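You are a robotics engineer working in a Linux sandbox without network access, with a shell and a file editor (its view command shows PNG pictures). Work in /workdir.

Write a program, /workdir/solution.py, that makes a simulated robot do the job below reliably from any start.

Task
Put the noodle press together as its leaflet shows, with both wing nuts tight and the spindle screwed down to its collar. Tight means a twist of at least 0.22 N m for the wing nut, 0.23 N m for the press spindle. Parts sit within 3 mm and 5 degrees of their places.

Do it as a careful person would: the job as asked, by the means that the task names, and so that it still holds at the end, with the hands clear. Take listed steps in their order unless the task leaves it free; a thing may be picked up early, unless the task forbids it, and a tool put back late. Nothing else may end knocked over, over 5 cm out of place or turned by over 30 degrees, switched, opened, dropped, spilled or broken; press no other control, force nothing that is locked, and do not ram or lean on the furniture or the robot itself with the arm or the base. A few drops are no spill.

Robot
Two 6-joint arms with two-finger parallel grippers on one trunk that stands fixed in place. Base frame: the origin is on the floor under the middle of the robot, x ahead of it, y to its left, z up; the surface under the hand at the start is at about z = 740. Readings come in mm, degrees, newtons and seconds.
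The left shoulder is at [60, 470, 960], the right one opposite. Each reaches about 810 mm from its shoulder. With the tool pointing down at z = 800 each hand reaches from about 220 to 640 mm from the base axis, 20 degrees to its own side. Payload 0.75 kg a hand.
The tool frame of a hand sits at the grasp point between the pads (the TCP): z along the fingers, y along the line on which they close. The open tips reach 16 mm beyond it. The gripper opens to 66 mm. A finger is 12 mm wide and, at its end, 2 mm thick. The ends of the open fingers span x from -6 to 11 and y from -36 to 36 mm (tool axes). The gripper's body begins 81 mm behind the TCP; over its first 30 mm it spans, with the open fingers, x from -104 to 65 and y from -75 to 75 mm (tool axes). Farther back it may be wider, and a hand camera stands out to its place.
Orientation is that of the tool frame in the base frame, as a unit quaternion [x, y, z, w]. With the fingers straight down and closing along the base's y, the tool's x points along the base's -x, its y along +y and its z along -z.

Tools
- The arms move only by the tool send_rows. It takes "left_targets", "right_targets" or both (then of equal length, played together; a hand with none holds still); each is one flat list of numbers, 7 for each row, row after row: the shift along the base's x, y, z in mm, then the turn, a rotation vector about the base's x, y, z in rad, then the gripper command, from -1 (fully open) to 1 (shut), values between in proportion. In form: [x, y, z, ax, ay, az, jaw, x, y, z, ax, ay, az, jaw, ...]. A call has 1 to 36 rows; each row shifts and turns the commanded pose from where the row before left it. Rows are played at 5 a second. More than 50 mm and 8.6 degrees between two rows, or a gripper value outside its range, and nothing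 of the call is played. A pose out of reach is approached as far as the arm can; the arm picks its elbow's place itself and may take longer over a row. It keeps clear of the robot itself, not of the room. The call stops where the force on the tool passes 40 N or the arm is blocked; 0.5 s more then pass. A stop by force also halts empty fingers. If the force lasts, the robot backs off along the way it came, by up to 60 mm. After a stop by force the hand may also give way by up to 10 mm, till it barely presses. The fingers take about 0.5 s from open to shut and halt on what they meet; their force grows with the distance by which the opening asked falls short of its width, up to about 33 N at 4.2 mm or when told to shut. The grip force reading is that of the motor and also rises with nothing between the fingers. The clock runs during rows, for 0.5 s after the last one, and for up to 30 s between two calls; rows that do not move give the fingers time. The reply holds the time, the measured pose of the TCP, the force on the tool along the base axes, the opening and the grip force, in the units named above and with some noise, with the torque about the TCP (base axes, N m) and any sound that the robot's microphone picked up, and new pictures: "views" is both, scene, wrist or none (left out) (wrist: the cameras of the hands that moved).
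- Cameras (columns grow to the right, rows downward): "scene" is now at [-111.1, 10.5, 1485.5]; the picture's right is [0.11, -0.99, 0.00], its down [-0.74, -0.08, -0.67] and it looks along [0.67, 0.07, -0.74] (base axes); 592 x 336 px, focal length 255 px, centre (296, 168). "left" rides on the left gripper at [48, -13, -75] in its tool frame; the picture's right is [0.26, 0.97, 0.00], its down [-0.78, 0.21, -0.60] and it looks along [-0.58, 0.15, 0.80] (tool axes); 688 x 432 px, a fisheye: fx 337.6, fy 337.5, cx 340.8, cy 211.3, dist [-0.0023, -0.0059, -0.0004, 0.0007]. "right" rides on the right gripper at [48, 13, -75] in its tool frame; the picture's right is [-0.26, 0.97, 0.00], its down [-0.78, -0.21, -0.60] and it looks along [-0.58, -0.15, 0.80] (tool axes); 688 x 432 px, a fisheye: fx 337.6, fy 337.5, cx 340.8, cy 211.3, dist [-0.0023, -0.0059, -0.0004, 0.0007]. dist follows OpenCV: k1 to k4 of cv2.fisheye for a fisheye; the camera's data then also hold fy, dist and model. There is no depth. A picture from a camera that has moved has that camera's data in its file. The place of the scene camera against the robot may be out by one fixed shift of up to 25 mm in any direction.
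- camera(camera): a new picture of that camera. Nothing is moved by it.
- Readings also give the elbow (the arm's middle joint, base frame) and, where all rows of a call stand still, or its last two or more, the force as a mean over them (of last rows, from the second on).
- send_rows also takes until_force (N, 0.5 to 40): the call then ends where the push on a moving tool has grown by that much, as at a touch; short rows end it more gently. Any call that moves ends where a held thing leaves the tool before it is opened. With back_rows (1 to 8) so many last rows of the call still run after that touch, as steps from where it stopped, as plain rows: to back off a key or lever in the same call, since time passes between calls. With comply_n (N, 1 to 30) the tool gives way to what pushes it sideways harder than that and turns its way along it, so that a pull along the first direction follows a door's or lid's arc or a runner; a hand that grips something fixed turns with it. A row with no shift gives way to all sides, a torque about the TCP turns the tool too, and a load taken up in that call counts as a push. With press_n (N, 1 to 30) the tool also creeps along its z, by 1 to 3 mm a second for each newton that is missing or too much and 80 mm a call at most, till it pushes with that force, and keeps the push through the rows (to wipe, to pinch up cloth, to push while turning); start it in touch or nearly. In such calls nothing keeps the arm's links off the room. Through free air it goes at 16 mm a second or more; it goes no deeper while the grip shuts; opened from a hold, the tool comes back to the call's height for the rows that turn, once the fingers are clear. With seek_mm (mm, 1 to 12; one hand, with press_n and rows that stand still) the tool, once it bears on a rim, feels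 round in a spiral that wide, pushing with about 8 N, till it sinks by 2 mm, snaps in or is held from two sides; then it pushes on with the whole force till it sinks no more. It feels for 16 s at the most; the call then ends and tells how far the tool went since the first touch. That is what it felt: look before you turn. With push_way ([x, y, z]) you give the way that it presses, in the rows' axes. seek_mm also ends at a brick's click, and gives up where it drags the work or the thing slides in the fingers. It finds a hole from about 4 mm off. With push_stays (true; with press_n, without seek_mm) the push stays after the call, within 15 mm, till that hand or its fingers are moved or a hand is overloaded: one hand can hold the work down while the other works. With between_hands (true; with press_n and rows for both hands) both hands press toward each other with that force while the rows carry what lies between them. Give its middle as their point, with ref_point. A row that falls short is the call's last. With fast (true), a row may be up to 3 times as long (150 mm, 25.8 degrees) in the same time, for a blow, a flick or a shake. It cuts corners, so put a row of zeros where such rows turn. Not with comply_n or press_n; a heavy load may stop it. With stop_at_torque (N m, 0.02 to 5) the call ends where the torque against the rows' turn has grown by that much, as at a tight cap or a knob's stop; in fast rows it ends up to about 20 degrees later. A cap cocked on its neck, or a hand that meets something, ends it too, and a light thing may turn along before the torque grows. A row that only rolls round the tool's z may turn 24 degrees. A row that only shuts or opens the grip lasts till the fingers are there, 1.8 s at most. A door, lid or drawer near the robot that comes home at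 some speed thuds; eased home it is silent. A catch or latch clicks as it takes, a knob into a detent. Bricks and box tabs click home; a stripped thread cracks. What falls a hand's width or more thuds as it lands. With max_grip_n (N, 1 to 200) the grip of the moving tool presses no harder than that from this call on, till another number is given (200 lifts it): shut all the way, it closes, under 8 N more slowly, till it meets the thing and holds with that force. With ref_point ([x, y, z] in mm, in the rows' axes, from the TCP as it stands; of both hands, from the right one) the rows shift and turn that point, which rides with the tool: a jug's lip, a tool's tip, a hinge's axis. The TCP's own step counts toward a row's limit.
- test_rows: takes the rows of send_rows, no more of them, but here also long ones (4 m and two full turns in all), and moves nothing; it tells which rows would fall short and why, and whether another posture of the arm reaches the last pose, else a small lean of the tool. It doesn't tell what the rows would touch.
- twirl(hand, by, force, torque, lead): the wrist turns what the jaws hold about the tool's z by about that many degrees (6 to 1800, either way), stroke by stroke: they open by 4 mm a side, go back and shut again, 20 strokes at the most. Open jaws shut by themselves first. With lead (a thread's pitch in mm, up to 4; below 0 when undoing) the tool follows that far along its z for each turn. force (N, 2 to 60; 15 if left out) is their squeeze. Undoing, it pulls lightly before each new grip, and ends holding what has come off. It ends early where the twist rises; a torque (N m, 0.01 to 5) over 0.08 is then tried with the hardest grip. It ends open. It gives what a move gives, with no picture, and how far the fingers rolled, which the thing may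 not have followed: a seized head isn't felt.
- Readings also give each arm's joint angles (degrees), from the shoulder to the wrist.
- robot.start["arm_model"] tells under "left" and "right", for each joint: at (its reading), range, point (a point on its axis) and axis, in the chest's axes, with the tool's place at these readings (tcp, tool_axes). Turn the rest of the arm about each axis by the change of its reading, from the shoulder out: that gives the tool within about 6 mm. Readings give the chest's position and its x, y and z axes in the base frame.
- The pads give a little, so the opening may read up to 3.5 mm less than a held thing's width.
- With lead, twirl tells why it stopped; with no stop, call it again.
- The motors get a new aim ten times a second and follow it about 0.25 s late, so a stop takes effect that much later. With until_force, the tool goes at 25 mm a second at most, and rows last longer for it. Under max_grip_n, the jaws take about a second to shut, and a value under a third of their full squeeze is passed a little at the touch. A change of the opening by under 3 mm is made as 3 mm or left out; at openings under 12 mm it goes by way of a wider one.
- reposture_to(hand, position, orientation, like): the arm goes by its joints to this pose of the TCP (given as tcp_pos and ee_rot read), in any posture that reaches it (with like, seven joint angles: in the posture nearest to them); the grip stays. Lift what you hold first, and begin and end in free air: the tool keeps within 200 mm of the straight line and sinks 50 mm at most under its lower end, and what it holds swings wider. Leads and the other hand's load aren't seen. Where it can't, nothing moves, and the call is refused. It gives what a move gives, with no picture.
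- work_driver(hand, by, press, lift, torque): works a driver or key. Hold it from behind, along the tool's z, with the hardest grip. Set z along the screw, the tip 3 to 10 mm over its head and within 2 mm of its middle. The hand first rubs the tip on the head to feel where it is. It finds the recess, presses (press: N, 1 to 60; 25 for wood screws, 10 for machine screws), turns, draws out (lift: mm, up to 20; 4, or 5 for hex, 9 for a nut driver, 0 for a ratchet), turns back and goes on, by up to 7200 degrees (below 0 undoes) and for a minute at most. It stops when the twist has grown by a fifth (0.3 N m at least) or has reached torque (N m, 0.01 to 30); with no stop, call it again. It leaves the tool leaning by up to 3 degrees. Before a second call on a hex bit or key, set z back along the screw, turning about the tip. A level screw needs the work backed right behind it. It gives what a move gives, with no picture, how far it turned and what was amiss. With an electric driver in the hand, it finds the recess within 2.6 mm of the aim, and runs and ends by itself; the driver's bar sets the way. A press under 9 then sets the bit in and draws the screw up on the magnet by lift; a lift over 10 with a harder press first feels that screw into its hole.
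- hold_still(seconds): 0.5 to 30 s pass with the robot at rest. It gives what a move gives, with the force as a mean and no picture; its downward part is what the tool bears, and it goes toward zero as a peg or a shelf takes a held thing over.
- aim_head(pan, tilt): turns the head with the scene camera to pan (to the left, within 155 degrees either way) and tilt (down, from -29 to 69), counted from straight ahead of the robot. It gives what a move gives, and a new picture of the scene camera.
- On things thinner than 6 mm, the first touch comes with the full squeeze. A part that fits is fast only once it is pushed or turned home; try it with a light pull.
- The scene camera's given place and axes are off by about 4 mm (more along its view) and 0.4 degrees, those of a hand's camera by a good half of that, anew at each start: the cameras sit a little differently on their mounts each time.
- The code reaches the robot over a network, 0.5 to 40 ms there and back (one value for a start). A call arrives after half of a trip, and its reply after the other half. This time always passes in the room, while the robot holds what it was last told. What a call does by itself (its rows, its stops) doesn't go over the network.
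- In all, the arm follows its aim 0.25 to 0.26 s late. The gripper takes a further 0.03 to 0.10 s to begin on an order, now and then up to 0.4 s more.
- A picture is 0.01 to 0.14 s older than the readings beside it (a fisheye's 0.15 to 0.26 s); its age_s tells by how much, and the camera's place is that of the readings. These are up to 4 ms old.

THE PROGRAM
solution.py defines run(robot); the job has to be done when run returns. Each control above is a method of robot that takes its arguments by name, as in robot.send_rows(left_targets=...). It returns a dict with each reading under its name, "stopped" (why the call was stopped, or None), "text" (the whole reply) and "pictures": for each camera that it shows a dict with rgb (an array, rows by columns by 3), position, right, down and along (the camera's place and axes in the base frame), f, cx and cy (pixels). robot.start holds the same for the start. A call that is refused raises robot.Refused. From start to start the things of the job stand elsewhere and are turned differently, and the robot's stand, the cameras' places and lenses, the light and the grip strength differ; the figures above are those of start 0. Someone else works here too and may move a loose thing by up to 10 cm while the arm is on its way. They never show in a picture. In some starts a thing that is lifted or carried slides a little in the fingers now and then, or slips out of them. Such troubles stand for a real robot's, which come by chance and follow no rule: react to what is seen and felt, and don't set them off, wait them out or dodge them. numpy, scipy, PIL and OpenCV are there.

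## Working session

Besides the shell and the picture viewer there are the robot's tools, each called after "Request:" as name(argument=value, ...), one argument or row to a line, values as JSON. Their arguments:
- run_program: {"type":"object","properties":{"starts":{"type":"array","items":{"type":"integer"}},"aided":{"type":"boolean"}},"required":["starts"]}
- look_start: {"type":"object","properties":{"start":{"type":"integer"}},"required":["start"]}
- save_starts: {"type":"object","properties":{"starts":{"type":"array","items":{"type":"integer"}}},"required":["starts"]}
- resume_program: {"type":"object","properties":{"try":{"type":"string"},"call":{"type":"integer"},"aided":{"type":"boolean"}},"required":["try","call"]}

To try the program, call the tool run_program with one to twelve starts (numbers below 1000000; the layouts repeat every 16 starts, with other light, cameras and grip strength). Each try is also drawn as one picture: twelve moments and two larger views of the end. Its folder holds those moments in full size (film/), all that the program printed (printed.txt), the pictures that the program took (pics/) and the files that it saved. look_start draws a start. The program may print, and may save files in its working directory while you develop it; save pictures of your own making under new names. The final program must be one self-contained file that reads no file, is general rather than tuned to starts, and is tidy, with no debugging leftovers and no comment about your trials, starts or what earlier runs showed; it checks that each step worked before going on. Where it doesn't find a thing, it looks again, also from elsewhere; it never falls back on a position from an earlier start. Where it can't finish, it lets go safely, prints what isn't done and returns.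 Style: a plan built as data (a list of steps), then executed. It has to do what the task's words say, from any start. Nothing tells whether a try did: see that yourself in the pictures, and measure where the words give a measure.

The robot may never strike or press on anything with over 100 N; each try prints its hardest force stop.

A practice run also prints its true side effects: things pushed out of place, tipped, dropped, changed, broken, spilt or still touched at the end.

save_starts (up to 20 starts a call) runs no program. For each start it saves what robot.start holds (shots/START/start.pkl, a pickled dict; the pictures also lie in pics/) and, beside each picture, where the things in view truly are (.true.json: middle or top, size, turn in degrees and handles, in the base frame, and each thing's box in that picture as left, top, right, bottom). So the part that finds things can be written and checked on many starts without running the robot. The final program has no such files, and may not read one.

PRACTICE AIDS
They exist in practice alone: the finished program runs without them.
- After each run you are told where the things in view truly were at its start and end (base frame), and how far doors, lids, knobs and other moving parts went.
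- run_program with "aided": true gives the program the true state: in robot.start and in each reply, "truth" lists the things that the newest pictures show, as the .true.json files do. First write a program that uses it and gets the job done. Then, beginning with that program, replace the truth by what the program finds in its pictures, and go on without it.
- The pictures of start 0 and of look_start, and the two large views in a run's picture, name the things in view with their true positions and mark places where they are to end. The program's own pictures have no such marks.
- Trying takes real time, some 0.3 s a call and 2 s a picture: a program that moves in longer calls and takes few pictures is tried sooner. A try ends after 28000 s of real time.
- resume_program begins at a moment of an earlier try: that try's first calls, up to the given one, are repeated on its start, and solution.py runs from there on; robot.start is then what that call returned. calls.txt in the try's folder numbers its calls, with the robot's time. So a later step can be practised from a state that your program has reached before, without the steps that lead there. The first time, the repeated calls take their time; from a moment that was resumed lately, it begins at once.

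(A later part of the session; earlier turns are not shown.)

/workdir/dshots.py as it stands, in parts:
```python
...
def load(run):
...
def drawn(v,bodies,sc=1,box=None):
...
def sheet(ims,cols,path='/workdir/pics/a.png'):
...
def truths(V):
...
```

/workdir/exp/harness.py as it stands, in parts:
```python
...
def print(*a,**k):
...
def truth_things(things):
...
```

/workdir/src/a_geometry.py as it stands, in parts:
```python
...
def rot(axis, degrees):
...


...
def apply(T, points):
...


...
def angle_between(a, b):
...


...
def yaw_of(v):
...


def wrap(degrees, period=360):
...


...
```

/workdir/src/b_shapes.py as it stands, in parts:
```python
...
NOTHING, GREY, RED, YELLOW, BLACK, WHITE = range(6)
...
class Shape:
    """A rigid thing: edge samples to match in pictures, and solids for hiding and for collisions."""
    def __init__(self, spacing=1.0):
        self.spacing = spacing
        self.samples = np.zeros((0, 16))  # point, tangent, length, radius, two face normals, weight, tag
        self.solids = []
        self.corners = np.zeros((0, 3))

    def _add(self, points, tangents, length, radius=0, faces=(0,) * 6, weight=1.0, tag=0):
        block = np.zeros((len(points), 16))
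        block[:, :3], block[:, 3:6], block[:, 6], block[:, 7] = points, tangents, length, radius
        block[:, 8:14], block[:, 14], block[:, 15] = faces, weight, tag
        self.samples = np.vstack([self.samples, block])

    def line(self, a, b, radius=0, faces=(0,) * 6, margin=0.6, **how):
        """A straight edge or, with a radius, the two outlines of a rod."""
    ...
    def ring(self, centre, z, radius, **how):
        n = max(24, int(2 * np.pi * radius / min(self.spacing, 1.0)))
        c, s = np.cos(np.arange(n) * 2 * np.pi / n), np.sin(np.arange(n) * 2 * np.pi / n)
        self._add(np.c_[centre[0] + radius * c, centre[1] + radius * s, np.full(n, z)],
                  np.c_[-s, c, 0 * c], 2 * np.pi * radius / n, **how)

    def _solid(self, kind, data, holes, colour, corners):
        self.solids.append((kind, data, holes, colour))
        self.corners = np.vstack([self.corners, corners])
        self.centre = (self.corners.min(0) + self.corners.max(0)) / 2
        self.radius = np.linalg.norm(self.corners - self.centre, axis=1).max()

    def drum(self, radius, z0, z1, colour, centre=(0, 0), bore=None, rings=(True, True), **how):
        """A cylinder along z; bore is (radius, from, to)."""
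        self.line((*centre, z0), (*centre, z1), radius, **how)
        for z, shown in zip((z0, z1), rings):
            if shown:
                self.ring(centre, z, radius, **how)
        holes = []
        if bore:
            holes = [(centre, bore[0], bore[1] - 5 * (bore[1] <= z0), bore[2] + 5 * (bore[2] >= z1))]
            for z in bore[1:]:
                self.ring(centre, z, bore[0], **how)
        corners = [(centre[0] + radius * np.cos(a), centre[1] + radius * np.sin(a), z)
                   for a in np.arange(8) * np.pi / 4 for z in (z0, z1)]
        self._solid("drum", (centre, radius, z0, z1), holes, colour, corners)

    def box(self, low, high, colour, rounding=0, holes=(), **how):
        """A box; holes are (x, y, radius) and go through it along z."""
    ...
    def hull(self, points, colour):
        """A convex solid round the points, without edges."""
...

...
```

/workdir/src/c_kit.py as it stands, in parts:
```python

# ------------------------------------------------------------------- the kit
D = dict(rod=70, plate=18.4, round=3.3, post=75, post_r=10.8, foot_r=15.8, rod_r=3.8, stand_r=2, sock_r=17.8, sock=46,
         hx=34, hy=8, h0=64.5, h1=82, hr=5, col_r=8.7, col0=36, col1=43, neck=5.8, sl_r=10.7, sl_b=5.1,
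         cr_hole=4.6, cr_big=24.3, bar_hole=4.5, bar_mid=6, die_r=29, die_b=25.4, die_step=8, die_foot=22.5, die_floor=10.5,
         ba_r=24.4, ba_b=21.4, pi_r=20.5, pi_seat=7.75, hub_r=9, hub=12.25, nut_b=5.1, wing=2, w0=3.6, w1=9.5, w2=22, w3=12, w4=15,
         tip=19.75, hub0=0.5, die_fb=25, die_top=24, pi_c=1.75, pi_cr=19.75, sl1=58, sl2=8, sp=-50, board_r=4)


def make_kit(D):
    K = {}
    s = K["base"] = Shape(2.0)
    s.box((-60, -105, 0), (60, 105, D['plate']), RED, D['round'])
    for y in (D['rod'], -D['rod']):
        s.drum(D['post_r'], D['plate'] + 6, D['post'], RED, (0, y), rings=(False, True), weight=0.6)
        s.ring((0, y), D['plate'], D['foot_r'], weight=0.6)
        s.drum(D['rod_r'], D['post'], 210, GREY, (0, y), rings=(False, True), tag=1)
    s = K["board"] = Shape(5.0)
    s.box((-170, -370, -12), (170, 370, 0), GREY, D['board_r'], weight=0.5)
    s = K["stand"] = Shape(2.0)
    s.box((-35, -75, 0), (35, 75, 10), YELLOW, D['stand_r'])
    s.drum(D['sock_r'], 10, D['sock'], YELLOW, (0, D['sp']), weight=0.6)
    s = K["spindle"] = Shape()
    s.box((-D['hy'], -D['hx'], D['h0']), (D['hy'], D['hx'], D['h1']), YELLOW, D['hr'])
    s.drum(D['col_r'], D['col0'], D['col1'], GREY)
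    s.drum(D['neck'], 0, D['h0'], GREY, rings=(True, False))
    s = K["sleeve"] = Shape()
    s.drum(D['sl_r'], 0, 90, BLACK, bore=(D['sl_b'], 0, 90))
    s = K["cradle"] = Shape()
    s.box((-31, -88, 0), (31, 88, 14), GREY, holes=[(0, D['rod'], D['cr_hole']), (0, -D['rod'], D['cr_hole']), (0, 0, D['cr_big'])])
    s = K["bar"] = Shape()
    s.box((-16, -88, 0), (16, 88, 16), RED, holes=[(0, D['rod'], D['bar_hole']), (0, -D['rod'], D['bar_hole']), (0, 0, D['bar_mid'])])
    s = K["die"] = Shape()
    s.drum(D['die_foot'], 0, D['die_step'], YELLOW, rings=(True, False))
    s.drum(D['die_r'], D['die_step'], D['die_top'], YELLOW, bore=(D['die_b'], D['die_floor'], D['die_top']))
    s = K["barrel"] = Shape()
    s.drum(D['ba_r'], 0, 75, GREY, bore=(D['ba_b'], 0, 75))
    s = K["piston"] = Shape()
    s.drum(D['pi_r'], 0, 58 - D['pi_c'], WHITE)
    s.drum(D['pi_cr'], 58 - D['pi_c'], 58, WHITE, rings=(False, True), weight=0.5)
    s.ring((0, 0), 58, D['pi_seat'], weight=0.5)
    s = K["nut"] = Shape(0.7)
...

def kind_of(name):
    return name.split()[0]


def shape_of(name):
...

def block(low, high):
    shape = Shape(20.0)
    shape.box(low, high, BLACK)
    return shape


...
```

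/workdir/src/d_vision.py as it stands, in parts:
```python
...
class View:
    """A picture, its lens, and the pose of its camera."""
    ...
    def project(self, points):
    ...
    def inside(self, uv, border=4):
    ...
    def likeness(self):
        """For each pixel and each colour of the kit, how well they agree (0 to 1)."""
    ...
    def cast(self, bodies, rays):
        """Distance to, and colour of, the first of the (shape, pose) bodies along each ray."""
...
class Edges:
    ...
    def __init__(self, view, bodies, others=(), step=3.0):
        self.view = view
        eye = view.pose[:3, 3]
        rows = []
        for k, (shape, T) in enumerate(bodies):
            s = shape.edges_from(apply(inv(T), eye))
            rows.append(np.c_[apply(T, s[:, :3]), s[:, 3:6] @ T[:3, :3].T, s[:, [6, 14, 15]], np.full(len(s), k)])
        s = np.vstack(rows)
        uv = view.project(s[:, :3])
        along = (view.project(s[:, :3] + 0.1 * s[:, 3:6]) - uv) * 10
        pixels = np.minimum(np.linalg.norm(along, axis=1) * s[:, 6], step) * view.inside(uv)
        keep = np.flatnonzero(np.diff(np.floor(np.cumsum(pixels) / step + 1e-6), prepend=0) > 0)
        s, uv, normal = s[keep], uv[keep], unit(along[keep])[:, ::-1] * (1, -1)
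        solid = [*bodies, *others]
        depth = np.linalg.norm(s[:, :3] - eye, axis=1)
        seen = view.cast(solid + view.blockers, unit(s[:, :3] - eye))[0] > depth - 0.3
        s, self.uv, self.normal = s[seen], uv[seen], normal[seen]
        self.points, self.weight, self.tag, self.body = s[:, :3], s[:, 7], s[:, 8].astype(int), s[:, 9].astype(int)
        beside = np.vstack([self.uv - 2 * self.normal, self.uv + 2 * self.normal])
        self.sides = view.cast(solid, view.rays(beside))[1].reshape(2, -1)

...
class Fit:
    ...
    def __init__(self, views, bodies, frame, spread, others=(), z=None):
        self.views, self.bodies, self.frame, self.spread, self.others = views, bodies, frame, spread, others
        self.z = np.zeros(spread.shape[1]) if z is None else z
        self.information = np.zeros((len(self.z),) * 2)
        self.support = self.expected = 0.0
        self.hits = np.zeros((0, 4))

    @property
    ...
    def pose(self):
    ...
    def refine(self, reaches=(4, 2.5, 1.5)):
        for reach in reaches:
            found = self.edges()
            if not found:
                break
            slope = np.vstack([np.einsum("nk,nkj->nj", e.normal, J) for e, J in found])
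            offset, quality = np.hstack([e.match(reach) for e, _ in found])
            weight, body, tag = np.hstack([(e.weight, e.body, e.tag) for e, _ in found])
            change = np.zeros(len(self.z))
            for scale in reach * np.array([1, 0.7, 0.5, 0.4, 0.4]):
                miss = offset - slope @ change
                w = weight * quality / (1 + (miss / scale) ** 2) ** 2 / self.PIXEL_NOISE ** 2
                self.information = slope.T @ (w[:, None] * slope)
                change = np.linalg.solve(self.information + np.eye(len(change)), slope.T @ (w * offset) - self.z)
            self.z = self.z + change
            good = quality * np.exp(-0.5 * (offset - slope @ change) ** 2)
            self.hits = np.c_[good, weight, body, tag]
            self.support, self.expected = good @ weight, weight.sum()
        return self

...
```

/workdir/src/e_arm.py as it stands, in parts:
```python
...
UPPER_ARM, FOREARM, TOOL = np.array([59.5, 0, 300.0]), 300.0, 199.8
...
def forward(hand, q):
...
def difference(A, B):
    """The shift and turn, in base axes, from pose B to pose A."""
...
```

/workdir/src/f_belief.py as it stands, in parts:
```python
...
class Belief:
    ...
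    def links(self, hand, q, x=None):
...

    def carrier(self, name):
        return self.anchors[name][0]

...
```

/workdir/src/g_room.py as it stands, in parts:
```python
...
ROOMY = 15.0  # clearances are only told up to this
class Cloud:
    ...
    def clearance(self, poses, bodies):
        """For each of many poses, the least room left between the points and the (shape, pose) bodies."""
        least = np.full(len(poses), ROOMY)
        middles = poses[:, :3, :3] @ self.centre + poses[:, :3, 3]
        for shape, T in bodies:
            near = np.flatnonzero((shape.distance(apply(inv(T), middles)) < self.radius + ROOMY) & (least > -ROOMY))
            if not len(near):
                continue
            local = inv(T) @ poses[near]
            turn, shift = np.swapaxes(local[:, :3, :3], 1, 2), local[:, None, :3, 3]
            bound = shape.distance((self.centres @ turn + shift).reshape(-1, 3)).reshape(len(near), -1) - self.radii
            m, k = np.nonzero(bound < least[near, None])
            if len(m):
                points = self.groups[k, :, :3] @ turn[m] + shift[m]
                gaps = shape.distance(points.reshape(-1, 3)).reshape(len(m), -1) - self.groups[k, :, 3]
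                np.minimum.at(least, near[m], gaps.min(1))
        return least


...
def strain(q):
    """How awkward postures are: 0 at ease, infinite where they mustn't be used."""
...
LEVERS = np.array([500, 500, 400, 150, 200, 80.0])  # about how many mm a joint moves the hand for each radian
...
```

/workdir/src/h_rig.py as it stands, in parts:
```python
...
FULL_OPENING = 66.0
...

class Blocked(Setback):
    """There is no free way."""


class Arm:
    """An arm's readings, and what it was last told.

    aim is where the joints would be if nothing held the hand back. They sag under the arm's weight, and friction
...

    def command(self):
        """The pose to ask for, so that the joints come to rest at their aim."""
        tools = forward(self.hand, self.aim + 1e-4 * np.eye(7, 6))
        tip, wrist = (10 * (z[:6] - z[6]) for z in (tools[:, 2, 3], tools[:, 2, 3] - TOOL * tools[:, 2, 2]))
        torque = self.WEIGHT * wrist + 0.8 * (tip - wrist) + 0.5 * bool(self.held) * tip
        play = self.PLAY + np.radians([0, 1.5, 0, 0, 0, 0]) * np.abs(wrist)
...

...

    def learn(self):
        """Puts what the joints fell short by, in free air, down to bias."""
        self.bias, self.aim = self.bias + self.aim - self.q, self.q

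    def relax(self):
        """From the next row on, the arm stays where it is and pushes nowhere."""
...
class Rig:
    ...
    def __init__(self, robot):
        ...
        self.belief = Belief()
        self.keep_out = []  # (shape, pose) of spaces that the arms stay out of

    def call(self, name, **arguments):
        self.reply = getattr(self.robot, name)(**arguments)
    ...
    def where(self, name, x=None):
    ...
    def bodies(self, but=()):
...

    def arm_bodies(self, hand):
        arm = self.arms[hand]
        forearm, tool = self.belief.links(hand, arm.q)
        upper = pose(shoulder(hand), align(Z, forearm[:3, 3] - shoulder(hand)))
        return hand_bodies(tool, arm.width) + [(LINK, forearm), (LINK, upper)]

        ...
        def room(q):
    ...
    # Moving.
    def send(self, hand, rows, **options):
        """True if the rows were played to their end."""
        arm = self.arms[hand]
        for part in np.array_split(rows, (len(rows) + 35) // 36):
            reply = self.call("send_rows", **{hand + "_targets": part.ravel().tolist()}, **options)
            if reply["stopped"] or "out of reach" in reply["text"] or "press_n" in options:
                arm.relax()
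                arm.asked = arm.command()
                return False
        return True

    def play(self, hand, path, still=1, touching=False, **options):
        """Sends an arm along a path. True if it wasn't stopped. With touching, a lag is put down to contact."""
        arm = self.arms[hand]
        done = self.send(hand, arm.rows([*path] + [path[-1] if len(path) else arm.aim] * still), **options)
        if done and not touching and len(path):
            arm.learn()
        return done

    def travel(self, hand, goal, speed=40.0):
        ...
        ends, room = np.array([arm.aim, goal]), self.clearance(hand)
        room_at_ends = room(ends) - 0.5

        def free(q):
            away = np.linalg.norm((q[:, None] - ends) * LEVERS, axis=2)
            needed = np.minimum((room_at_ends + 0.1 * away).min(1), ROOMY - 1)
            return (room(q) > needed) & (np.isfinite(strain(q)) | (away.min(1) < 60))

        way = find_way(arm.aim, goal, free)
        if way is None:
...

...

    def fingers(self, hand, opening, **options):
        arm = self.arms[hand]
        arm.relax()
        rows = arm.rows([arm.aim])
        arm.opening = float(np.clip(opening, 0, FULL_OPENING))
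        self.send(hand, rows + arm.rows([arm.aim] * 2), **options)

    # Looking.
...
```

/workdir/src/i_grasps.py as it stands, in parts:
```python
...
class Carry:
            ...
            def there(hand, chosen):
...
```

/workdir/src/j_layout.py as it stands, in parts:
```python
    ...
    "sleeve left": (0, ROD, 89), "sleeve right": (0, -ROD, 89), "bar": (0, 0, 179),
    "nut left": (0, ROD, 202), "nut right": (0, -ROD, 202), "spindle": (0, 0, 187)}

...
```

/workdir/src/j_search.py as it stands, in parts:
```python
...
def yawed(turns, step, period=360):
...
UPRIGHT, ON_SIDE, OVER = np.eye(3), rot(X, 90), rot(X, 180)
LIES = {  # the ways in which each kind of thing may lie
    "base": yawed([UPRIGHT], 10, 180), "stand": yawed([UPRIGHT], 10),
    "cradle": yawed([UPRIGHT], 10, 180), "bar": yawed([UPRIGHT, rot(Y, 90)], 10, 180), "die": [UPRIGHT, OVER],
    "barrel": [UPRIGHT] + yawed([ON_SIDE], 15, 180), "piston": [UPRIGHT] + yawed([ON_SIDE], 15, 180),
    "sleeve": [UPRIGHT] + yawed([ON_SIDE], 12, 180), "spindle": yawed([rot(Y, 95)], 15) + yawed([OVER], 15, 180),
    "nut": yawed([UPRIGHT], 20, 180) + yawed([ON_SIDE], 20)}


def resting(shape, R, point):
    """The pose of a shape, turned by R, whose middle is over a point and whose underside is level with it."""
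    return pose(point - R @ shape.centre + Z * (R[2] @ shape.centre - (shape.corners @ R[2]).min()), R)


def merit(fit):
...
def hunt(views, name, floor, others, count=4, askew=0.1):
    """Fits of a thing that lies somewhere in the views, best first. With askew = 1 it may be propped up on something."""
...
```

View /workdir/pics/a.png

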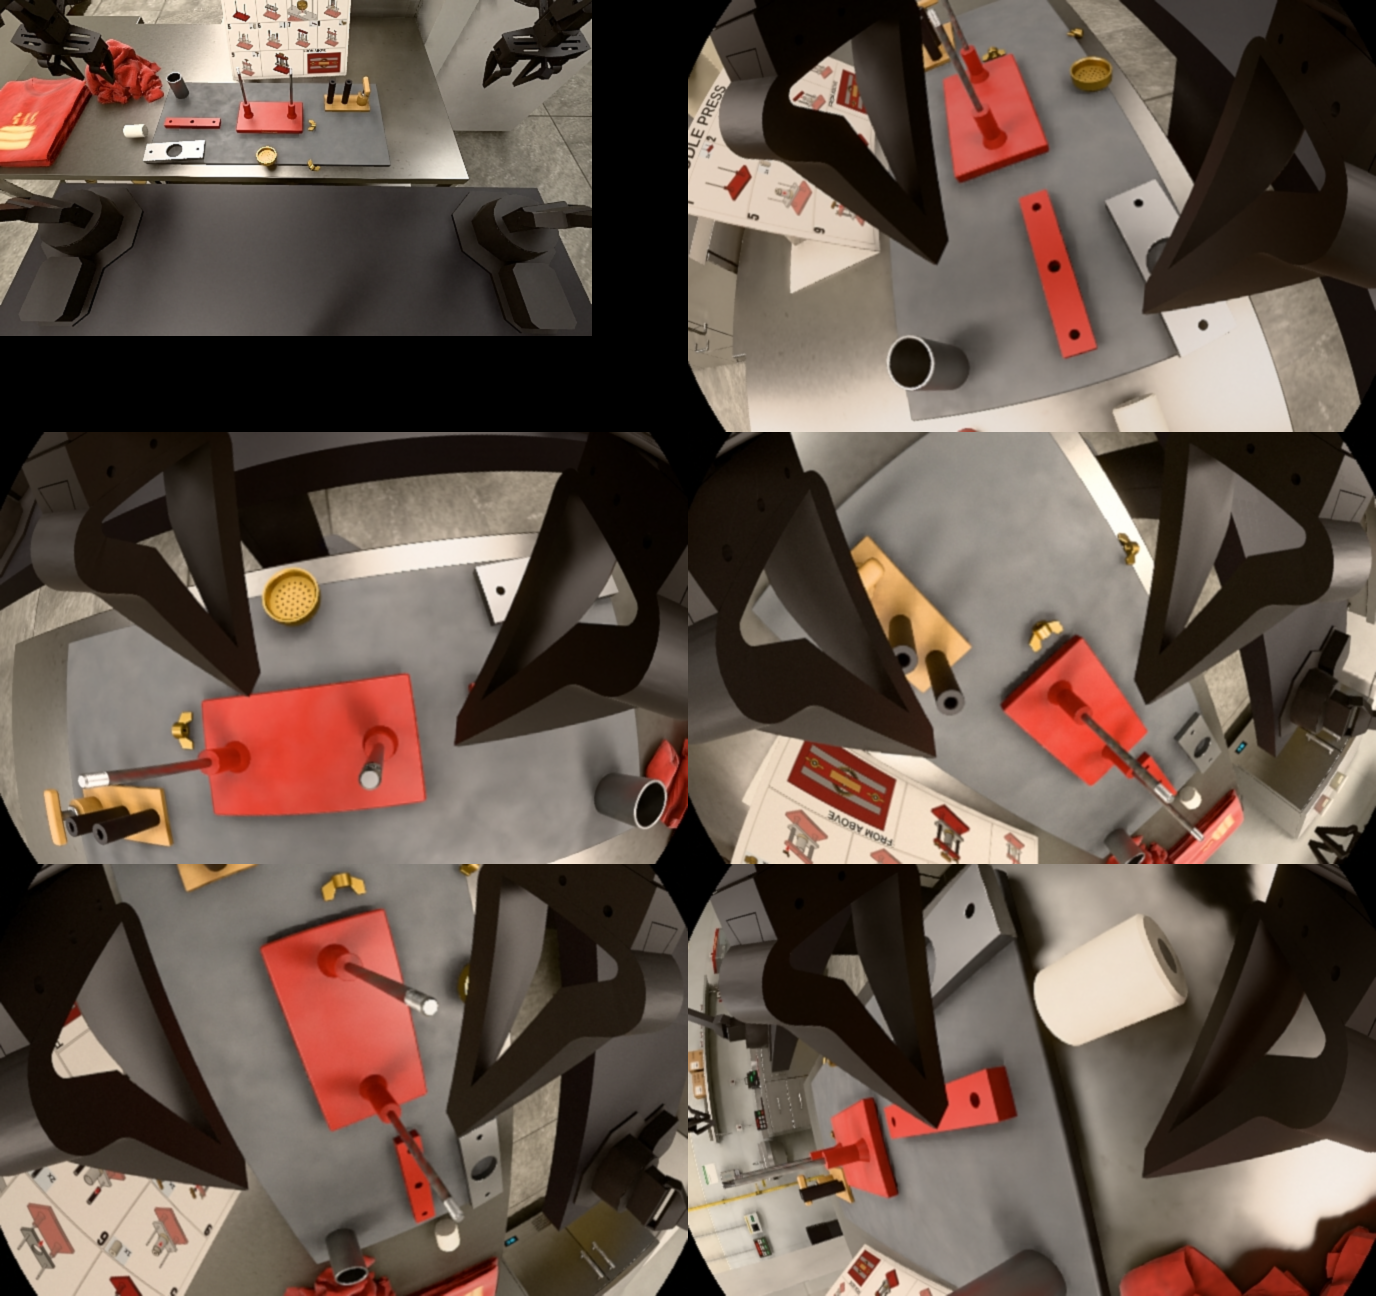

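```bash
cd /workdir && sleep 240; cat d1.txt d2.txt
```

```text
10 stand 7s best 39 0.41 d=1.8 hits 10 false []
10 bar 10s best 200 0.61 d=1.8 hits 3 false [(25, np.float64(0.35), [490, 137, 767])]
10 cradle 12s best 265 0.60 d=3.2 hits 7 false [(-35, np.float64(0.22), [269, -80, 747])]
10 die 2s best 92 0.56 d=0.8 hits 8 false []
10 barrel 12s best 96 0.72 d=2.5 hits 2 false [(36, np.float64(0.5), [635, 274, 776])]
10 piston 11s best 40 0.56 d=3.4 hits 1 false []
10 nut 8s best 32 0.45 d=0.4 hits 10 false [(-6, np.float64(0.21), [627, -359, 760])]
10 nut 6s best 12 0.36 d=1.6 hits 4 false [(-6, np.float64(0.21), [627, -359, 760])]
7 stand 11s best 63 0.47 d=1.0 hits 9 false [(-22, np.float64(0.24), [617, -225, 774])]
7 bar 10s best 232 0.70 d=1.2 hits 3 false [(13, np.float64(0.32), [484, 264, 759])]
7 cradle 13s best 429 0.73 d=1.8 hits 8 false [(-11, np.float64(0.27), [270, -382, 747])]
7 die 3s best 147 0.56 d=0.9 hits 10 false []
7 barrel 15s best 148 0.72 d=1.4 hits 3 false [(3, np.float64(0.3), [400, 188, 776])]
7 piston 13s best 99 0.68 d=0.9 hits 4 false [(-21, np.float64(0.2), [404, 265, 772])]
7 nut 9s best 34 0.44 d=0.4 hits 7 false []
7 nut 8s best 27 0.42 d=0.3 hits 1 false []
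9 stand 11s best 61 0.46 d=0.9 hits 9 false [(-10, np.float64(0.27), [527, -367, 775])]
9 bar 11s best 239 0.71 d=0.8 hits 3 false [(40, np.float64(0.37), [432, 258, 759])]
9 cradle 12s best 549 0.80 d=1.3 hits 9 false [(-25, np.float64(0.28), [342, 123, 758])]
9 die 2s best 144 0.62 d=1.1 hits 9 false []
9 barrel 14s best 158 0.71 d=1.1 hits 2 false [(16, np.float64(0.34), [350, 138, 776])]
9 piston 12s best 109 0.72 d=0.5 hits 3 false [(7, np.float64(0.32), [353, 130, 772])]
9 nut 10s best 23 0.39 d=0.7 hits 7 false []
9 nut 10s best 21 0.44 d=0.2 hits 4 false []
13 stand 7s best 67 0.49 d=1.0 hits 10 false [(-9, np.float64(0.27), [577, -119, 775])]
13 bar 9s best 237 0.72 d=1.2 hits 3 false [(46, np.float64(0.38), [481, 410, 759])]
3 stand 9s best 21 0.36 d=1.3 hits 7 false [(-29, np.float64(0.2), [476, -316, 774])]
3 bar 10s best 195 0.63 d=1.1 hits 4 false [(0, np.float64(0.3), [388, 388, 755])]
3 cradle 11s best 423 0.71 d=1.6 hits 6 false [(-56, np.float64(0.21), [445, 333, 758])]
3 die 2s best 44 0.52 d=0.8 hits 4 false []
3 barrel 14s best 156 0.69 d=0.8 hits 4 false [(-8, np.float64(0.27), [416, 323, 776])]
3 piston 12s best 52 0.60 d=0.5 hits 2 false [(-3, np.float64(0.27), [193, 141, 760])]
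3 nut 8s best 24 0.42 d=0.3 hits 3 false []
3 nut 8s best 22 0.42 d=0.4 hits 1 false []
11 stand 9s best 54 0.49 d=0.7 hits 6 false [(-64, np.float64(0.08), [251, 118, 763])]
11 bar 12s best 212 0.70 d=1.0 hits 4 false [(49, np.float64(0.39), [432, 365, 759])]
11 cradle 10s best 313 0.72 d=1.5 hits 4 false [(-125, np.float64(0.13), [604, 473, 747])]
11 die 2s best 94 0.57 d=0.8 hits 6 false []
11 barrel 13s best 174 0.71 d=1.3 hits 4 false [(29, np.float64(0.4), [402, 498, 764])]
11 piston 10s best -26 0.12 d=126.6 hits 0 false [(-26, np.float64(0.12), [318, 416, 772])]
11 nut 9s best 55 0.49 d=1.2 hits 10 false []
11 nut 9s best 51 0.48 d=1.1 hits 7 false []
15 stand 6s best 47 0.47 d=1.2 hits 6 false [(-1, np.float64(0.29), [477, -267, 775])]
15 bar 10s best 221 0.71 d=1.1 hits 3 false [(41, np.float64(0.37), [382, 359, 759])]
15 cradle 12s best 343 0.73 d=1.5 hits 7 false [(-39, np.float64(0.2), [188, -203, 746])]
15 die 2s best 109 0.54 d=1.0 hits 6 false [(-65, np.float64(0.11), [231, 195, 752])]
15 barrel 13s best 233 0.76 d=1.1 hits 5 false [(-9, np.float64(0.26), [421, 372, 776])]
15 piston 11s best 75 0.56 d=0.9 hits 3 false []
15 nut 4s best 25 0.46 d=1.0 hits 4 false []
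15 nut 4s best -5 0.20 d=2.9 hits 2 false []
14 stand 6s best 55 0.45 d=1.0 hits 10 false [(-25, np.float64(0.24), [577, -217, 774])]
14 bar 10s best 207 0.67 d=1.3 hits 5 false [(52, np.float64(0.43), [564, 333, 759])]
14 cradle 12s best 394 0.77 d=2.4 hits 6 false [(-22, np.float64(0.25), [301, -93, 747])]
14 die 1s best -17 0.22 d=9.2 hits 0 false []
```

```bash
cd /workdir && cp -r src old/src_ctx7 && tail -n 5 d1.txt d2.txt | cut -c1-120; python3 - <<'EOF'
s=open('src/c_kit.py').read()
tail=s[s.index('def kind_of(name):'):]
head='''

# ------------------------------------------------------------------- the kit
# Each thing's origin is the middle of its underside (the board's: of its top); long things lie along y.
ROD = 70.0  # how far the rods stand from the middle of the base


def base_shape():
    shape = Shape(2.0)
    shape.box((-60, -105, 0), (60, 105, 18.4), RED, 3.3)
    for y in (ROD, -ROD):
        shape.drum(10.8, 24.4, 75, RED, (0, y), rings=(False, True), weight=0.6)
        shape.ring((0, y), 18.4, 15.8, weight=0.6)
        shape.drum(3.8, 75, 210, GREY, (0, y), rings=(False, True))
    return shape


def nut_shape():
    shape = Shape(0.7).drum(9, 0.5, 12.25, YELLOW, bore=(5.1, 0.5, 12.25))
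    outline = np.array([(8.7, 3.6), (19.75, 9.5), (19.75, 22), (12, 22), (8.7, 15)])
    for side in (1, -1):
        faces = [np.c_[side * outline[:, 0], np.full(5, y), outline[:, 1]] for y in (2, -2)]
        shape.hull(np.vstack(faces), YELLOW)
        for face in faces:
            for a, b in zip(face, face[1:]):
                shape.line(a, b)
        for a, b in zip(faces[0][1:4], faces[1][1:4]):
            shape.line(a, b)
    return shape


KIT = {
    "base": base_shape(),
    "board": Shape(5.0).box((-170, -370, -12), (170, 370, 0), GREY, 4, weight=0.5),
    "stand": Shape(2.0).box((-35, -75, 0), (35, 75, 10), YELLOW, 2).drum(17.8, 10, 46, YELLOW, (0, -50), weight=0.6),
    "cradle": Shape().box((-31, -88, 0), (31, 88, 14), GREY, holes=[(0, ROD, 4.6), (0, -ROD, 4.6), (0, 0, 24.3)]),
    "die": Shape().drum(22.5, 0, 8, YELLOW, rings=(True, False)).drum(29, 8, 24, YELLOW, bore=(25.4, 10.5, 24)),
    "barrel": Shape().drum(24.4, 0, 75, GREY, bore=(21.4, 0, 75)),
    "piston": Shape().drum(20.5, 0, 56.25, WHITE).drum(19.75, 56.25, 58, WHITE, rings=(False, True), weight=0.5)
                     .ring((0, 0), 58, 7.75, weight=0.5),
    "sleeve": Shape().drum(10.7, 0, 90, BLACK, bore=(5.1, 0, 90)),
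    "bar": Shape().box((-16, -88, 0), (16, 88, 16), RED, holes=[(0, ROD, 4.5), (0, -ROD, 4.5), (0, 0, 6)]),
    "nut": nut_shape(),
    "spindle": Shape().box((-8, -34, 64.5), (8, 34, 82), YELLOW, 5).drum(8.7, 36, 43, GREY).drum(5.8, 0, 64.5, GREY, rings=(True, False)),
}


'''
tail=tail.replace('''def block(low, high):
    shape = Shape(20.0)
    shape.box(low, high, BLACK)
    return shape
''','''def block(low, high):
    return Shape(20.0).box(low, high, BLACK)
''')
open('src/c_kit.py','w').write(head+tail)
s=open('src/b_shapes.py').read()
s=s.replace("np.zeros((0, 16))  # point, tangent, length, radius, two face normals, weight, tag","np.zeros((0, 15))  # point, tangent, length, radius, two face normals, weight")
s=s.replace("weight=1.0, tag=0):\n        block = np.zeros((len(points), 16))","weight=1.0):\n        block = np.zeros((len(points), 15))")
s=s.replace("block[:, 8:14], block[:, 14], block[:, 15] = faces, weight, tag","block[:, 8:14], block[:, 14] = faces, weight")
s=s.replace("np.c_[-s, c, 0 * c], 2 * np.pi * radius / n, **how)\n","np.c_[-s, c, 0 * c], 2 * np.pi * radius / n, **how)\n        return self\n")
s=s.replace("self.radius = np.linalg.norm(self.corners - self.centre, axis=1).max()\n","self.radius = np.linalg.norm(self.corners - self.centre, axis=1).max()\n        return self\n")
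s=s.replace('        self._solid("','        return self._solid("')
open('src/b_shapes.py','w').write(s)
s=open('src/d_vision.py').read()
s=s.replace("for k, (shape, T) in enumerate(bodies):\n            s = shape.edges_from","for shape, T in bodies:\n            s = shape.edges_from")
s=s.replace("s[:, [6, 14, 15]], np.full(len(s), k)])","s[:, [6, 14]]])")
s=s.replace("self.points, self.weight, self.tag, self.body = s[:, :3], s[:, 7], s[:, 8].astype(int), s[:, 9].astype(int)","self.points, self.weight = s[:, :3], s[:, 7]")
s=s.replace("        self.hits = np.zeros((0, 4))\n","").replace("            self.hits = np.c_[good, weight, body, tag]\n","")
s=s.replace("weight, body, tag = np.hstack([(e.weight, e.body, e.tag) for e, _ in found])","weight = np.hstack([e.weight for e, _ in found])")
open('src/d_vision.py','w').write(s)
EOF
cat > tbase.py <<'EOF'
import sys
exec(open('/workdir/dshots.py').read())
def floor(p): return np.where((np.abs(p[:,0]-480)<270)&(np.abs(p[:,1])<450),752.,np.nan)
for st in map(int,sys.argv[1:]):
    S=pickle.load(open('/workdir/shots/%d/start.pkl'%st,'rb')); v=View(S['pictures']['scene']); v.owner='scene'
    tj=json.load(open(glob.glob('/workdir/shots/%d/pics/*scene*.true.json'%st)[0])); tj=tj if isinstance(tj,list) else tj.get('things',tj)
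    B=truth_things(tj)['base'][1]
    t=time.time(); R=hunt([v],'base',floor,[])
    print(st,'%.0fs'%(time.time()-t),[('%.0f %.2f'%(merit(f),f.share),(f.pose[:3,3]-B[:3,3]).round().tolist(),round(wrap(yaw_of(f.pose[:3,0]),180),1)) for f in R[:2]],flush=True)
EOF
export OMP_NUM_THREADS=1 OPENBLAS_NUM_THREADS=1; (python3 tbase.py 0 1 2 3 4 5 6 7 > d1.txt 2>&1 &); python3 tbase.py 8 9 10 11 12 13 14 15 2>&1 | sed 's/np.float64//g'; sleep 3; sed 's/np.float64//g' d1.txt; grep -h -i -m3 "STOPPED" runs/026_start4/log.txt runs/027_start4/log.txt runs/028_start14/log.txt | cut -c1-200
```

```text
==> d1.txt <==
13 die 2s best 116 0.60 d=0.6 hits 8 false []
13 barrel 14s best 182 0.78 d=1.4 hits 3 false [(19, np.float64(0.41), [283, -129, 764])]
13 piston 11s best -27 0.18 d=241.2 hits 0 false [(-27, np.float64(0.18), [398, 282, 772])]
13 nut 5s best 14 0.38 d=1.0 hits 6 false [(-6, np.float64(0.21), [636, -211, 760])]
13 nut 4s best 12 0.42 d=0.7 hits 2 false [(-6, np.float64(0.21), [636, -211, 760])]

==> d2.txt <==
14 die 1s best -17 0.22 d=9.2 hits 0 false []
14 barrel 14s best 15 0.39 d=412.7 hits 0 false [(15, np.float64(0.39), [277, 72, 764])]
14 piston 12s best 56 0.69 d=1.7 hits 1 false [(0, np.float64(0.29), [400, 272, 772])]
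14 nut 5s best 26 0.44 d=0.8 hits 7 false [(-13, np.float64(0.14), [624, -312, 760])]
14 nut 5s best -8 0.24 d=3.6 hits 1 false [(-13, np.float64(0.14), [624, -312, 760])]
8 1s [('41 0.61', [8.0, 11.0, 0.0], (-0.6)), ('40 0.60', [7.0, 11.0, 0.0], (-0.3))]
9 1s [('46 0.62', [21.0, 5.0, 0.0], (-0.2)), ('46 0.62', [21.0, 5.0, 0.0], (-0.1))]
10 0s [('26 0.54', [12.0, 6.0, 0.0], (0.5)), ('23 0.51', [12.0, 6.0, 0.0], (-3.5))]
11 1s [('54 0.68', [5.0, 7.0, 0.0], (0.4)), ('49 0.64', [5.0, 7.0, 0.0], (0.3))]
12 1s [('46 0.62', [5.0, -4.0, 0.0], (0.1)), ('44 0.61', [5.0, -4.0, 0.0], (-0.1))]
13 0s [('39 0.68', [27.0, 15.0, 0.0], (0.3)), ('37 0.65', [27.0, 16.0, 0.0], (-1.5))]
14 1s [('30 0.57', [30.0, 5.0, 0.0], (-0.2)), ('28 0.56', [31.0, 5.0, 0.0], (1.6))]
15 1s [('55 0.71', [0.0, 1.0, 0.0], (0.0)), ('53 0.71', [0.0, 1.0, 0.0], (0.1))]
0 1s [('45 0.65', [16.0, 2.0, 0.0], (0.5)), ('45 0.65', [16.0, 2.0, 0.0], (1.0))]
1 1s [('36 0.54', [10.0, -1.0, 0.0], (-0.2)), ('34 0.53', [10.0, -0.0, 0.0], (-0.2))]
2 1s [('35 0.63', [1.0, 5.0, 0.0], (0.2)), ('35 0.63', [1.0, 5.0, 0.0], (0.2))]
3 1s [('38 0.63', [16.0, 17.0, 0.0], (0.5)), ('34 0.60', [18.0, 18.0, 0.0], (-0.9))]
4 1s [('35 0.56', [11.0, -6.0, 0.0], (0.1)), ('33 0.54', [11.0, -6.0, 0.0], (-0.0))]
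5 1s [('35 0.61', [12.0, 13.0, 0.0], (-0.3)), ('35 0.61', [12.0, 13.0, 0.0], (-0.3))]
6 1s [('52 0.69', [19.0, 8.0, 0.0], (-0.5)), ('52 0.68', [19.0, 9.0, 0.0], (-0.2))]
7 0s [('36 0.62', [22.0, 4.0, 0.0], (-0.3)), ('33 0.59', [21.0, 4.0, 0.0], (0.2))]
 #35 send_rows STOPPED stopped in row 6 (left hand): the held thing left the tool; the commanded pose is now the measured one []grep: runs/026_start4/log.txt: No such file or directory
grep: runs/027_start4/log.txt: No such file or directory
```

```bash
cd /workdir && python3 - <<'EOF'
import re
s=open('src/h_rig.py').read()
s=s.replace('''class Blocked(Setback):
    """There is no free way."""
''','''class Blocked(Setback):
    """There is no free way."""


class Lost(Setback):
    """A part isn't where it was believed to be."""
''')
old=s[s.index('    def command(self):'):s.index('    def learn(self):')]
new='''    def give(self):
        """How far the joints sag at their aim, and how much play they have there."""
        tools = forward(self.hand, self.aim + 1e-4 * np.eye(7, 6))
        tip, wrist = (10 * (z[:6] - z[6]) for z in (tools[:, 2, 3], tools[:, 2, 3] - TOOL * tools[:, 2, 2]))
        torque = self.WEIGHT * wrist + 0.8 * (tip - wrist) + 0.5 * bool(self.held) * tip
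        return torque / self.STIFFNESS, self.PLAY + np.radians([0, 1.5, 0, 0, 0, 0]) * np.abs(wrist)

    def command(self):
        """The pose to ask for, so that the joints come to rest at their aim."""
        sag, play = self.give()
        return forward(self.hand, self.aim + self.bias + sag + play * self.side)

    def rows(self, path):
        """Rows that take the joints along a path of postures."""
        rows = []
        for q in path:
            moves = np.abs(q - self.aim) * LEVERS > 0.12
            self.side, self.aim = np.where(moves, np.sign(q - self.aim), self.side), np.where(moves, q, self.aim)
            step = difference(self.command(), self.asked)
            only_rolls = np.linalg.norm(step[:3]) < 0.1 and np.linalg.norm(np.cross(step[3:], self.asked[:3, 2])) < 3e-4
            parts = 1 + int(max(np.linalg.norm(step[:3]) / 49.5, np.degrees(np.linalg.norm(step[3:])) / (23.5 if only_rolls else 8.55)))
            step = np.r_[np.round(step[:3] / parts, 1), np.round(step[3:] / parts, 4)]  # no finer than the robot counts
            self.asked = pose(self.asked[:3, 3] + parts * step[:3], Rotation.from_rotvec(parts * step[3:]).as_matrix() @ self.asked[:3, :3])
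            rows += [[*step, 1 - 2 * self.opening / FULL_OPENING]] * parts
        return rows

    def stopped(self):
        """After a stop, rows count from the pose that keeps the tool where it is."""
        self.relax()
        self.asked = forward(self.hand, self.q + 0.76 * self.give()[0])

'''
s=s.replace(old,new)
s=s.replace('''        self.keep_out = []  # (shape, pose) of spaces that the arms stay out of
''','''        self.keep_out = []  # (shape, pose) of spaces that the arms stay out of
        self.last_seen = {}  # for each part that is missing, a point near which it should be
''')
s=s.replace('''    def arm_bodies(self, hand):
        arm = self.arms[hand]
        forearm, tool = self.belief.links(hand, arm.q)
''','''    def middle(self, name):
        return apply(self.where(name), shape_of(name).centre) if name in self.belief.anchors else self.last_seen[name]

    def lose(self, name):
        """Gives up the belief about where a part is."""
        self.last_seen[name] = self.middle(name)
        self.belief.anchors.pop(name, None)
        for arm in self.arms.values():
            if arm.held == name:
                arm.held = None

    def arm_bodies(self, hand, q=None):
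        arm = self.arms[hand]
        forearm, tool = self.belief.links(hand, arm.q if q is None else q)
''')
old=s[s.index('    def send(self'):s.index('    def play(self')]
new='''    def send(self, hand, rows, **options):
        """True if the rows were played to their end."""
        arm = self.arms[hand]
        for part in np.array_split(rows, (len(rows) + 35) // 36):
            reply = self.call("send_rows", **{hand + "_targets": part.ravel().tolist()}, **options)
            name, done = arm.held, not (reply["stopped"] or "out of reach" in reply["text"] or "press_n" in options)
            if not done:
                arm.stopped()
            if name and ("left the tool" in (reply["stopped"] or "") or arm.width < 0.4 * arm.held_width):
                arm.stopped()
                self.lose(name)
                raise Lost("the %s has slipped out of the fingers" % name)
            if not done:
                return False
        return True

'''
s=s.replace(old,new)
s=s.replace('''        room_at_ends = room(ends) - 0.5

        def free(q):
            away = np.linalg.norm((q[:, None] - ends) * LEVERS, axis=2)
            needed = np.minimum((room_at_ends + 0.1 * away).min(1), ROOMY - 1)
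            return (room(q) > needed) & (np.isfinite(strain(q)) | (away.min(1) < 60))
''','''        room_at_ends = room(ends) - 0.5
        ceiling = max(*forward(hand, ends)[:, 2, 3], 1040) + (60 if arm.held else 300)

        def free(q):
            away = np.linalg.norm((q[:, None] - ends) * LEVERS, axis=2)
            needed = np.minimum((room_at_ends + 0.1 * away).min(1), ROOMY - 1)
            return (room(q) > needed) & (np.isfinite(strain(q)) | (away.min(1) < 60)) & (forward(hand, q)[:, 2, 3] < ceiling)
''')
s=s.replace('''    def fingers(self, hand, opening, **options):
        arm = self.arms[hand]
        arm.relax()
        rows = arm.rows([arm.aim])
        arm.opening = float(np.clip(opening, 0, FULL_OPENING))
        self.send(hand, rows + arm.rows([arm.aim] * 2), **options)
''','''    def fingers(self, hand, opening, pushing=False):
        """Opens or shuts the fingers. Unless it is to go on pushing, the arm relaxes first."""
        arm = self.arms[hand]
        if not pushing:
            arm.relax()
        rows = arm.rows([arm.aim])
        arm.opening = float(np.clip(opening, 0, FULL_OPENING))
        self.send(hand, rows + arm.rows([arm.aim] * 2))
''')
open('src/h_rig.py','w').write(s)

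s=open('src/f_belief.py').read()
s=s.replace('''    def carrier(self, name):''','''    def fix(self, name):
        """From now on, all else is reckoned from where this thing is believed to be."""
        at = self.at[name, "pose"]
        self.P = self.P - self.P[:, at] @ np.linalg.solve(self.P[at, at] + 1e-9 * np.eye(6), self.P[at, :])

    def carrier(self, name):''')
open('src/f_belief.py','w').write(s)

s=open('src/j_layout.py').read()
s=s.replace("ROD = 70.0\n","").replace('"spindle": (0, 0, 187)}','"spindle": (0, 0, 163)}\nON_STAND = {"sleeve left": (0, 58, 10), "sleeve right": (0, 8, 10), "spindle": (0, -50, 10)}')
open('src/j_layout.py','w').write(s)

s=open('src/j_search.py').read()
old=s[s.index('LIES = {'):s.index('def resting(')]
new='''LIES = {  # the ways in which each kind of thing may lie
    "base": yawed([UPRIGHT], 10, 180), "stand": yawed([UPRIGHT], 10),
    "cradle": yawed([UPRIGHT], 10, 180), "bar": yawed([UPRIGHT, rot(Y, 90)], 10, 180),
    "die": [UPRIGHT, OVER] + yawed([rot(X, 22)], 45),
    "barrel": [UPRIGHT] + yawed([ON_SIDE], 15, 180), "piston": [UPRIGHT] + yawed([ON_SIDE], 15, 180),
    "sleeve": [UPRIGHT] + yawed([ON_SIDE], 12, 180), "spindle": yawed([rot(Y, 93)], 15) + yawed([UPRIGHT, OVER], 20, 180),
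    "nut": yawed([UPRIGHT], 20, 180) + yawed([ON_SIDE @ rot(Z, roll) for roll in (-15, 15)], 20)}


'''
s=s.replace(old,new)
open('src/j_search.py','w').write(s)
EOF
cat > tclose.py <<'EOF'
import sys
exec(open('/workdir/dshots.py').read())
def filled(f):
    tot=n=0
    for v in f.views:
        sh,T=f.bodies[0][0],f.pose
        pts=apply(T,sh.centre+sh.radius*np.random.default_rng(0).uniform(-1,1,(1500,3))); uv=v.project(pts); uv=uv[v.inside(uv)]
        if not len(uv): continue
        rays=v.rays(uv); d,c=v.cast([(sh,T)],rays); ok=d<v.cast(list(f.others)+v.blockers,rays)[0]
        px=np.rint(uv[ok]).astype(int); tot+=v.likeness()[px[:,1],px[:,0],c[ok]].sum(); n+=ok.sum()
    return tot/(n+1)
ims=[]
for st in sys.argv[1:]:
    V=load('028_start'+st); tt,nuts,B,floor0=truths(V); V=V[5:]
    for a,b in zip(V[::2],V[1::2]):
        name=a.tag; sh=shape_of(name)
        ray=lambda v:v.pose[:3,3]
        if kind_of(name)=='nut':
            cs=[np.array(n['centre']) for n in nuts]; k=min(range(len(cs)),key=lambda k:np.linalg.norm(cs[k]-ray(a))+np.linalg.norm(cs[k]-ray(b))); c=cs[k]; info='y%.0f t%.0f'%(nuts[k]['yaw'],nuts[k]['tilt'])
        else: c=apply(tt[name][1],sh.centre); info=''
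        def floor(p): return np.where(np.linalg.norm(p[:,:2]-c[:2],axis=1)<70,floor0(p),np.nan)
        t=time.time(); R=hunt([a,b],name,floor,[(KIT['base'],B)],askew=1)
        print(st,name,info,'%.0fs'%(time.time()-t),' | '.join('%.0f %.2f f%.2f d%s tilt%.0f xup%.0f'%(merit(f),f.share,filled(f),(apply(f.pose,sh.centre)-c).round(),angle_between(f.pose[:3,2],Z),90-angle_between(f.pose[:3,0],Z)) for f in R[:1]+R[-1:]),flush=True)
        for v in (a,b): ims.append(cv2.resize(drawn(v,[(sh,R[0].pose)] if R else [],2,(v.project(c),3*sh.radius)),(230,230)))
sheet(ims,6,'/workdir/pics/c%s.png'%sys.argv[1])
EOF
export OMP_NUM_THREADS=1 OPENBLAS_NUM_THREADS=1; (python3 tclose.py 3 11 15 > d1.txt 2>&1 &); python3 tclose.py 14 10 7 9; sleep 5; cat d1.txt
```

```text
14 nut right y97 t88 2s 77 0.52 f0.94 d[-0. -2. -2.] tilt88 xup24 | 75 0.51 f0.94 d[-0. -2. -2.] tilt88 xup24
14 nut left y-86 t90 3s 60 0.49 f0.85 d[ 0.  1. -3.] tilt91 xup-0 | -25 0.20 f0.54 d[-1. 14. -9.] tilt89 xup-50
14 die  3s 146 0.49 f0.74 d[-2. -0. -3.] tilt25 xup14 | 61 0.40 f0.75 d[-3.  1.  3.] tilt156 xup19
10 nut right y121 t90 2s 83 0.56 f0.88 d[-0. -1. -2.] tilt90 xup-0 | 82 0.55 f0.88 d[-0. -1. -2.] tilt90 xup-0
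10 nut left y-76 t90 3s 64 0.49 f0.86 d[ 0. -0. -3.] tilt90 xup1 | 63 0.49 f0.86 d[ 0. -0. -3.] tilt90 xup1
7 nut right y25 t90 4s 110 0.63 f0.98 d[ 0. -1. -2.] tilt90 xup0 | 109 0.62 f0.98 d[ 0. -1. -2.] tilt90 xup0
7 nut left y85 t90 3s 82 0.60 f0.98 d[-0.  0. -3.] tilt90 xup-0 | -26 0.19 f0.50 d[10.  9. -8.] tilt91 xup15
9 nut right y85 t90 3s 83 0.54 f0.96 d[-0.  0. -2.] tilt90 xup-1 | 82 0.54 f0.96 d[-0.  0. -2.] tilt90 xup-2
9 nut left y-7 t90 4s 93 0.60 f1.00 d[-1. -1. -4.] tilt90 xup0 | 92 0.59 f1.00 d[-1. -1. -4.] tilt90 xup0
3 nut right y-118 t90 5s 80 0.54 f0.98 d[-0. -1. -2.] tilt91 xup0 | 78 0.53 f0.98 d[-0. -1. -2.] tilt91 xup0
3 nut left y-109 t124 6s 52 0.45 f0.99 d[-2.  1. -1.] tilt125 xup-1 | 52 0.45 f0.99 d[-2.  1. -1.] tilt125 xup-1
11 nut right y176 t90 4s 27 0.37 f0.63 d[-0. -1. -2.] tilt91 xup0 | 26 0.37 f0.64 d[-0. -1. -2.] tilt91 xup0
11 nut left y60 t79 5s 35 0.40 f0.95 d[-1.  0. -3.] tilt79 xup23 | 10 0.39 f0.81 d[-46.  11.  -7.] tilt90 xup23
11 piston  2s 78 0.52 f0.90 d[-1.  3. -1.] tilt88 xup-0 | 78 0.52 f0.90 d[-1.  3. -1.] tilt88 xup0
15 nut right y63 t86 4s 87 0.55 f0.99 d[-1.  1. -2.] tilt86 xup20 | 84 0.54 f0.99 d[-1.  1. -2.] tilt86 xup20
15 nut left y101 t90 3s 83 0.55 f0.87 d[-1. -1. -3.] tilt89 xup-1 | -23 0.20 f0.65 d[  2. -13. -10.] tilt91 xup-56
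```

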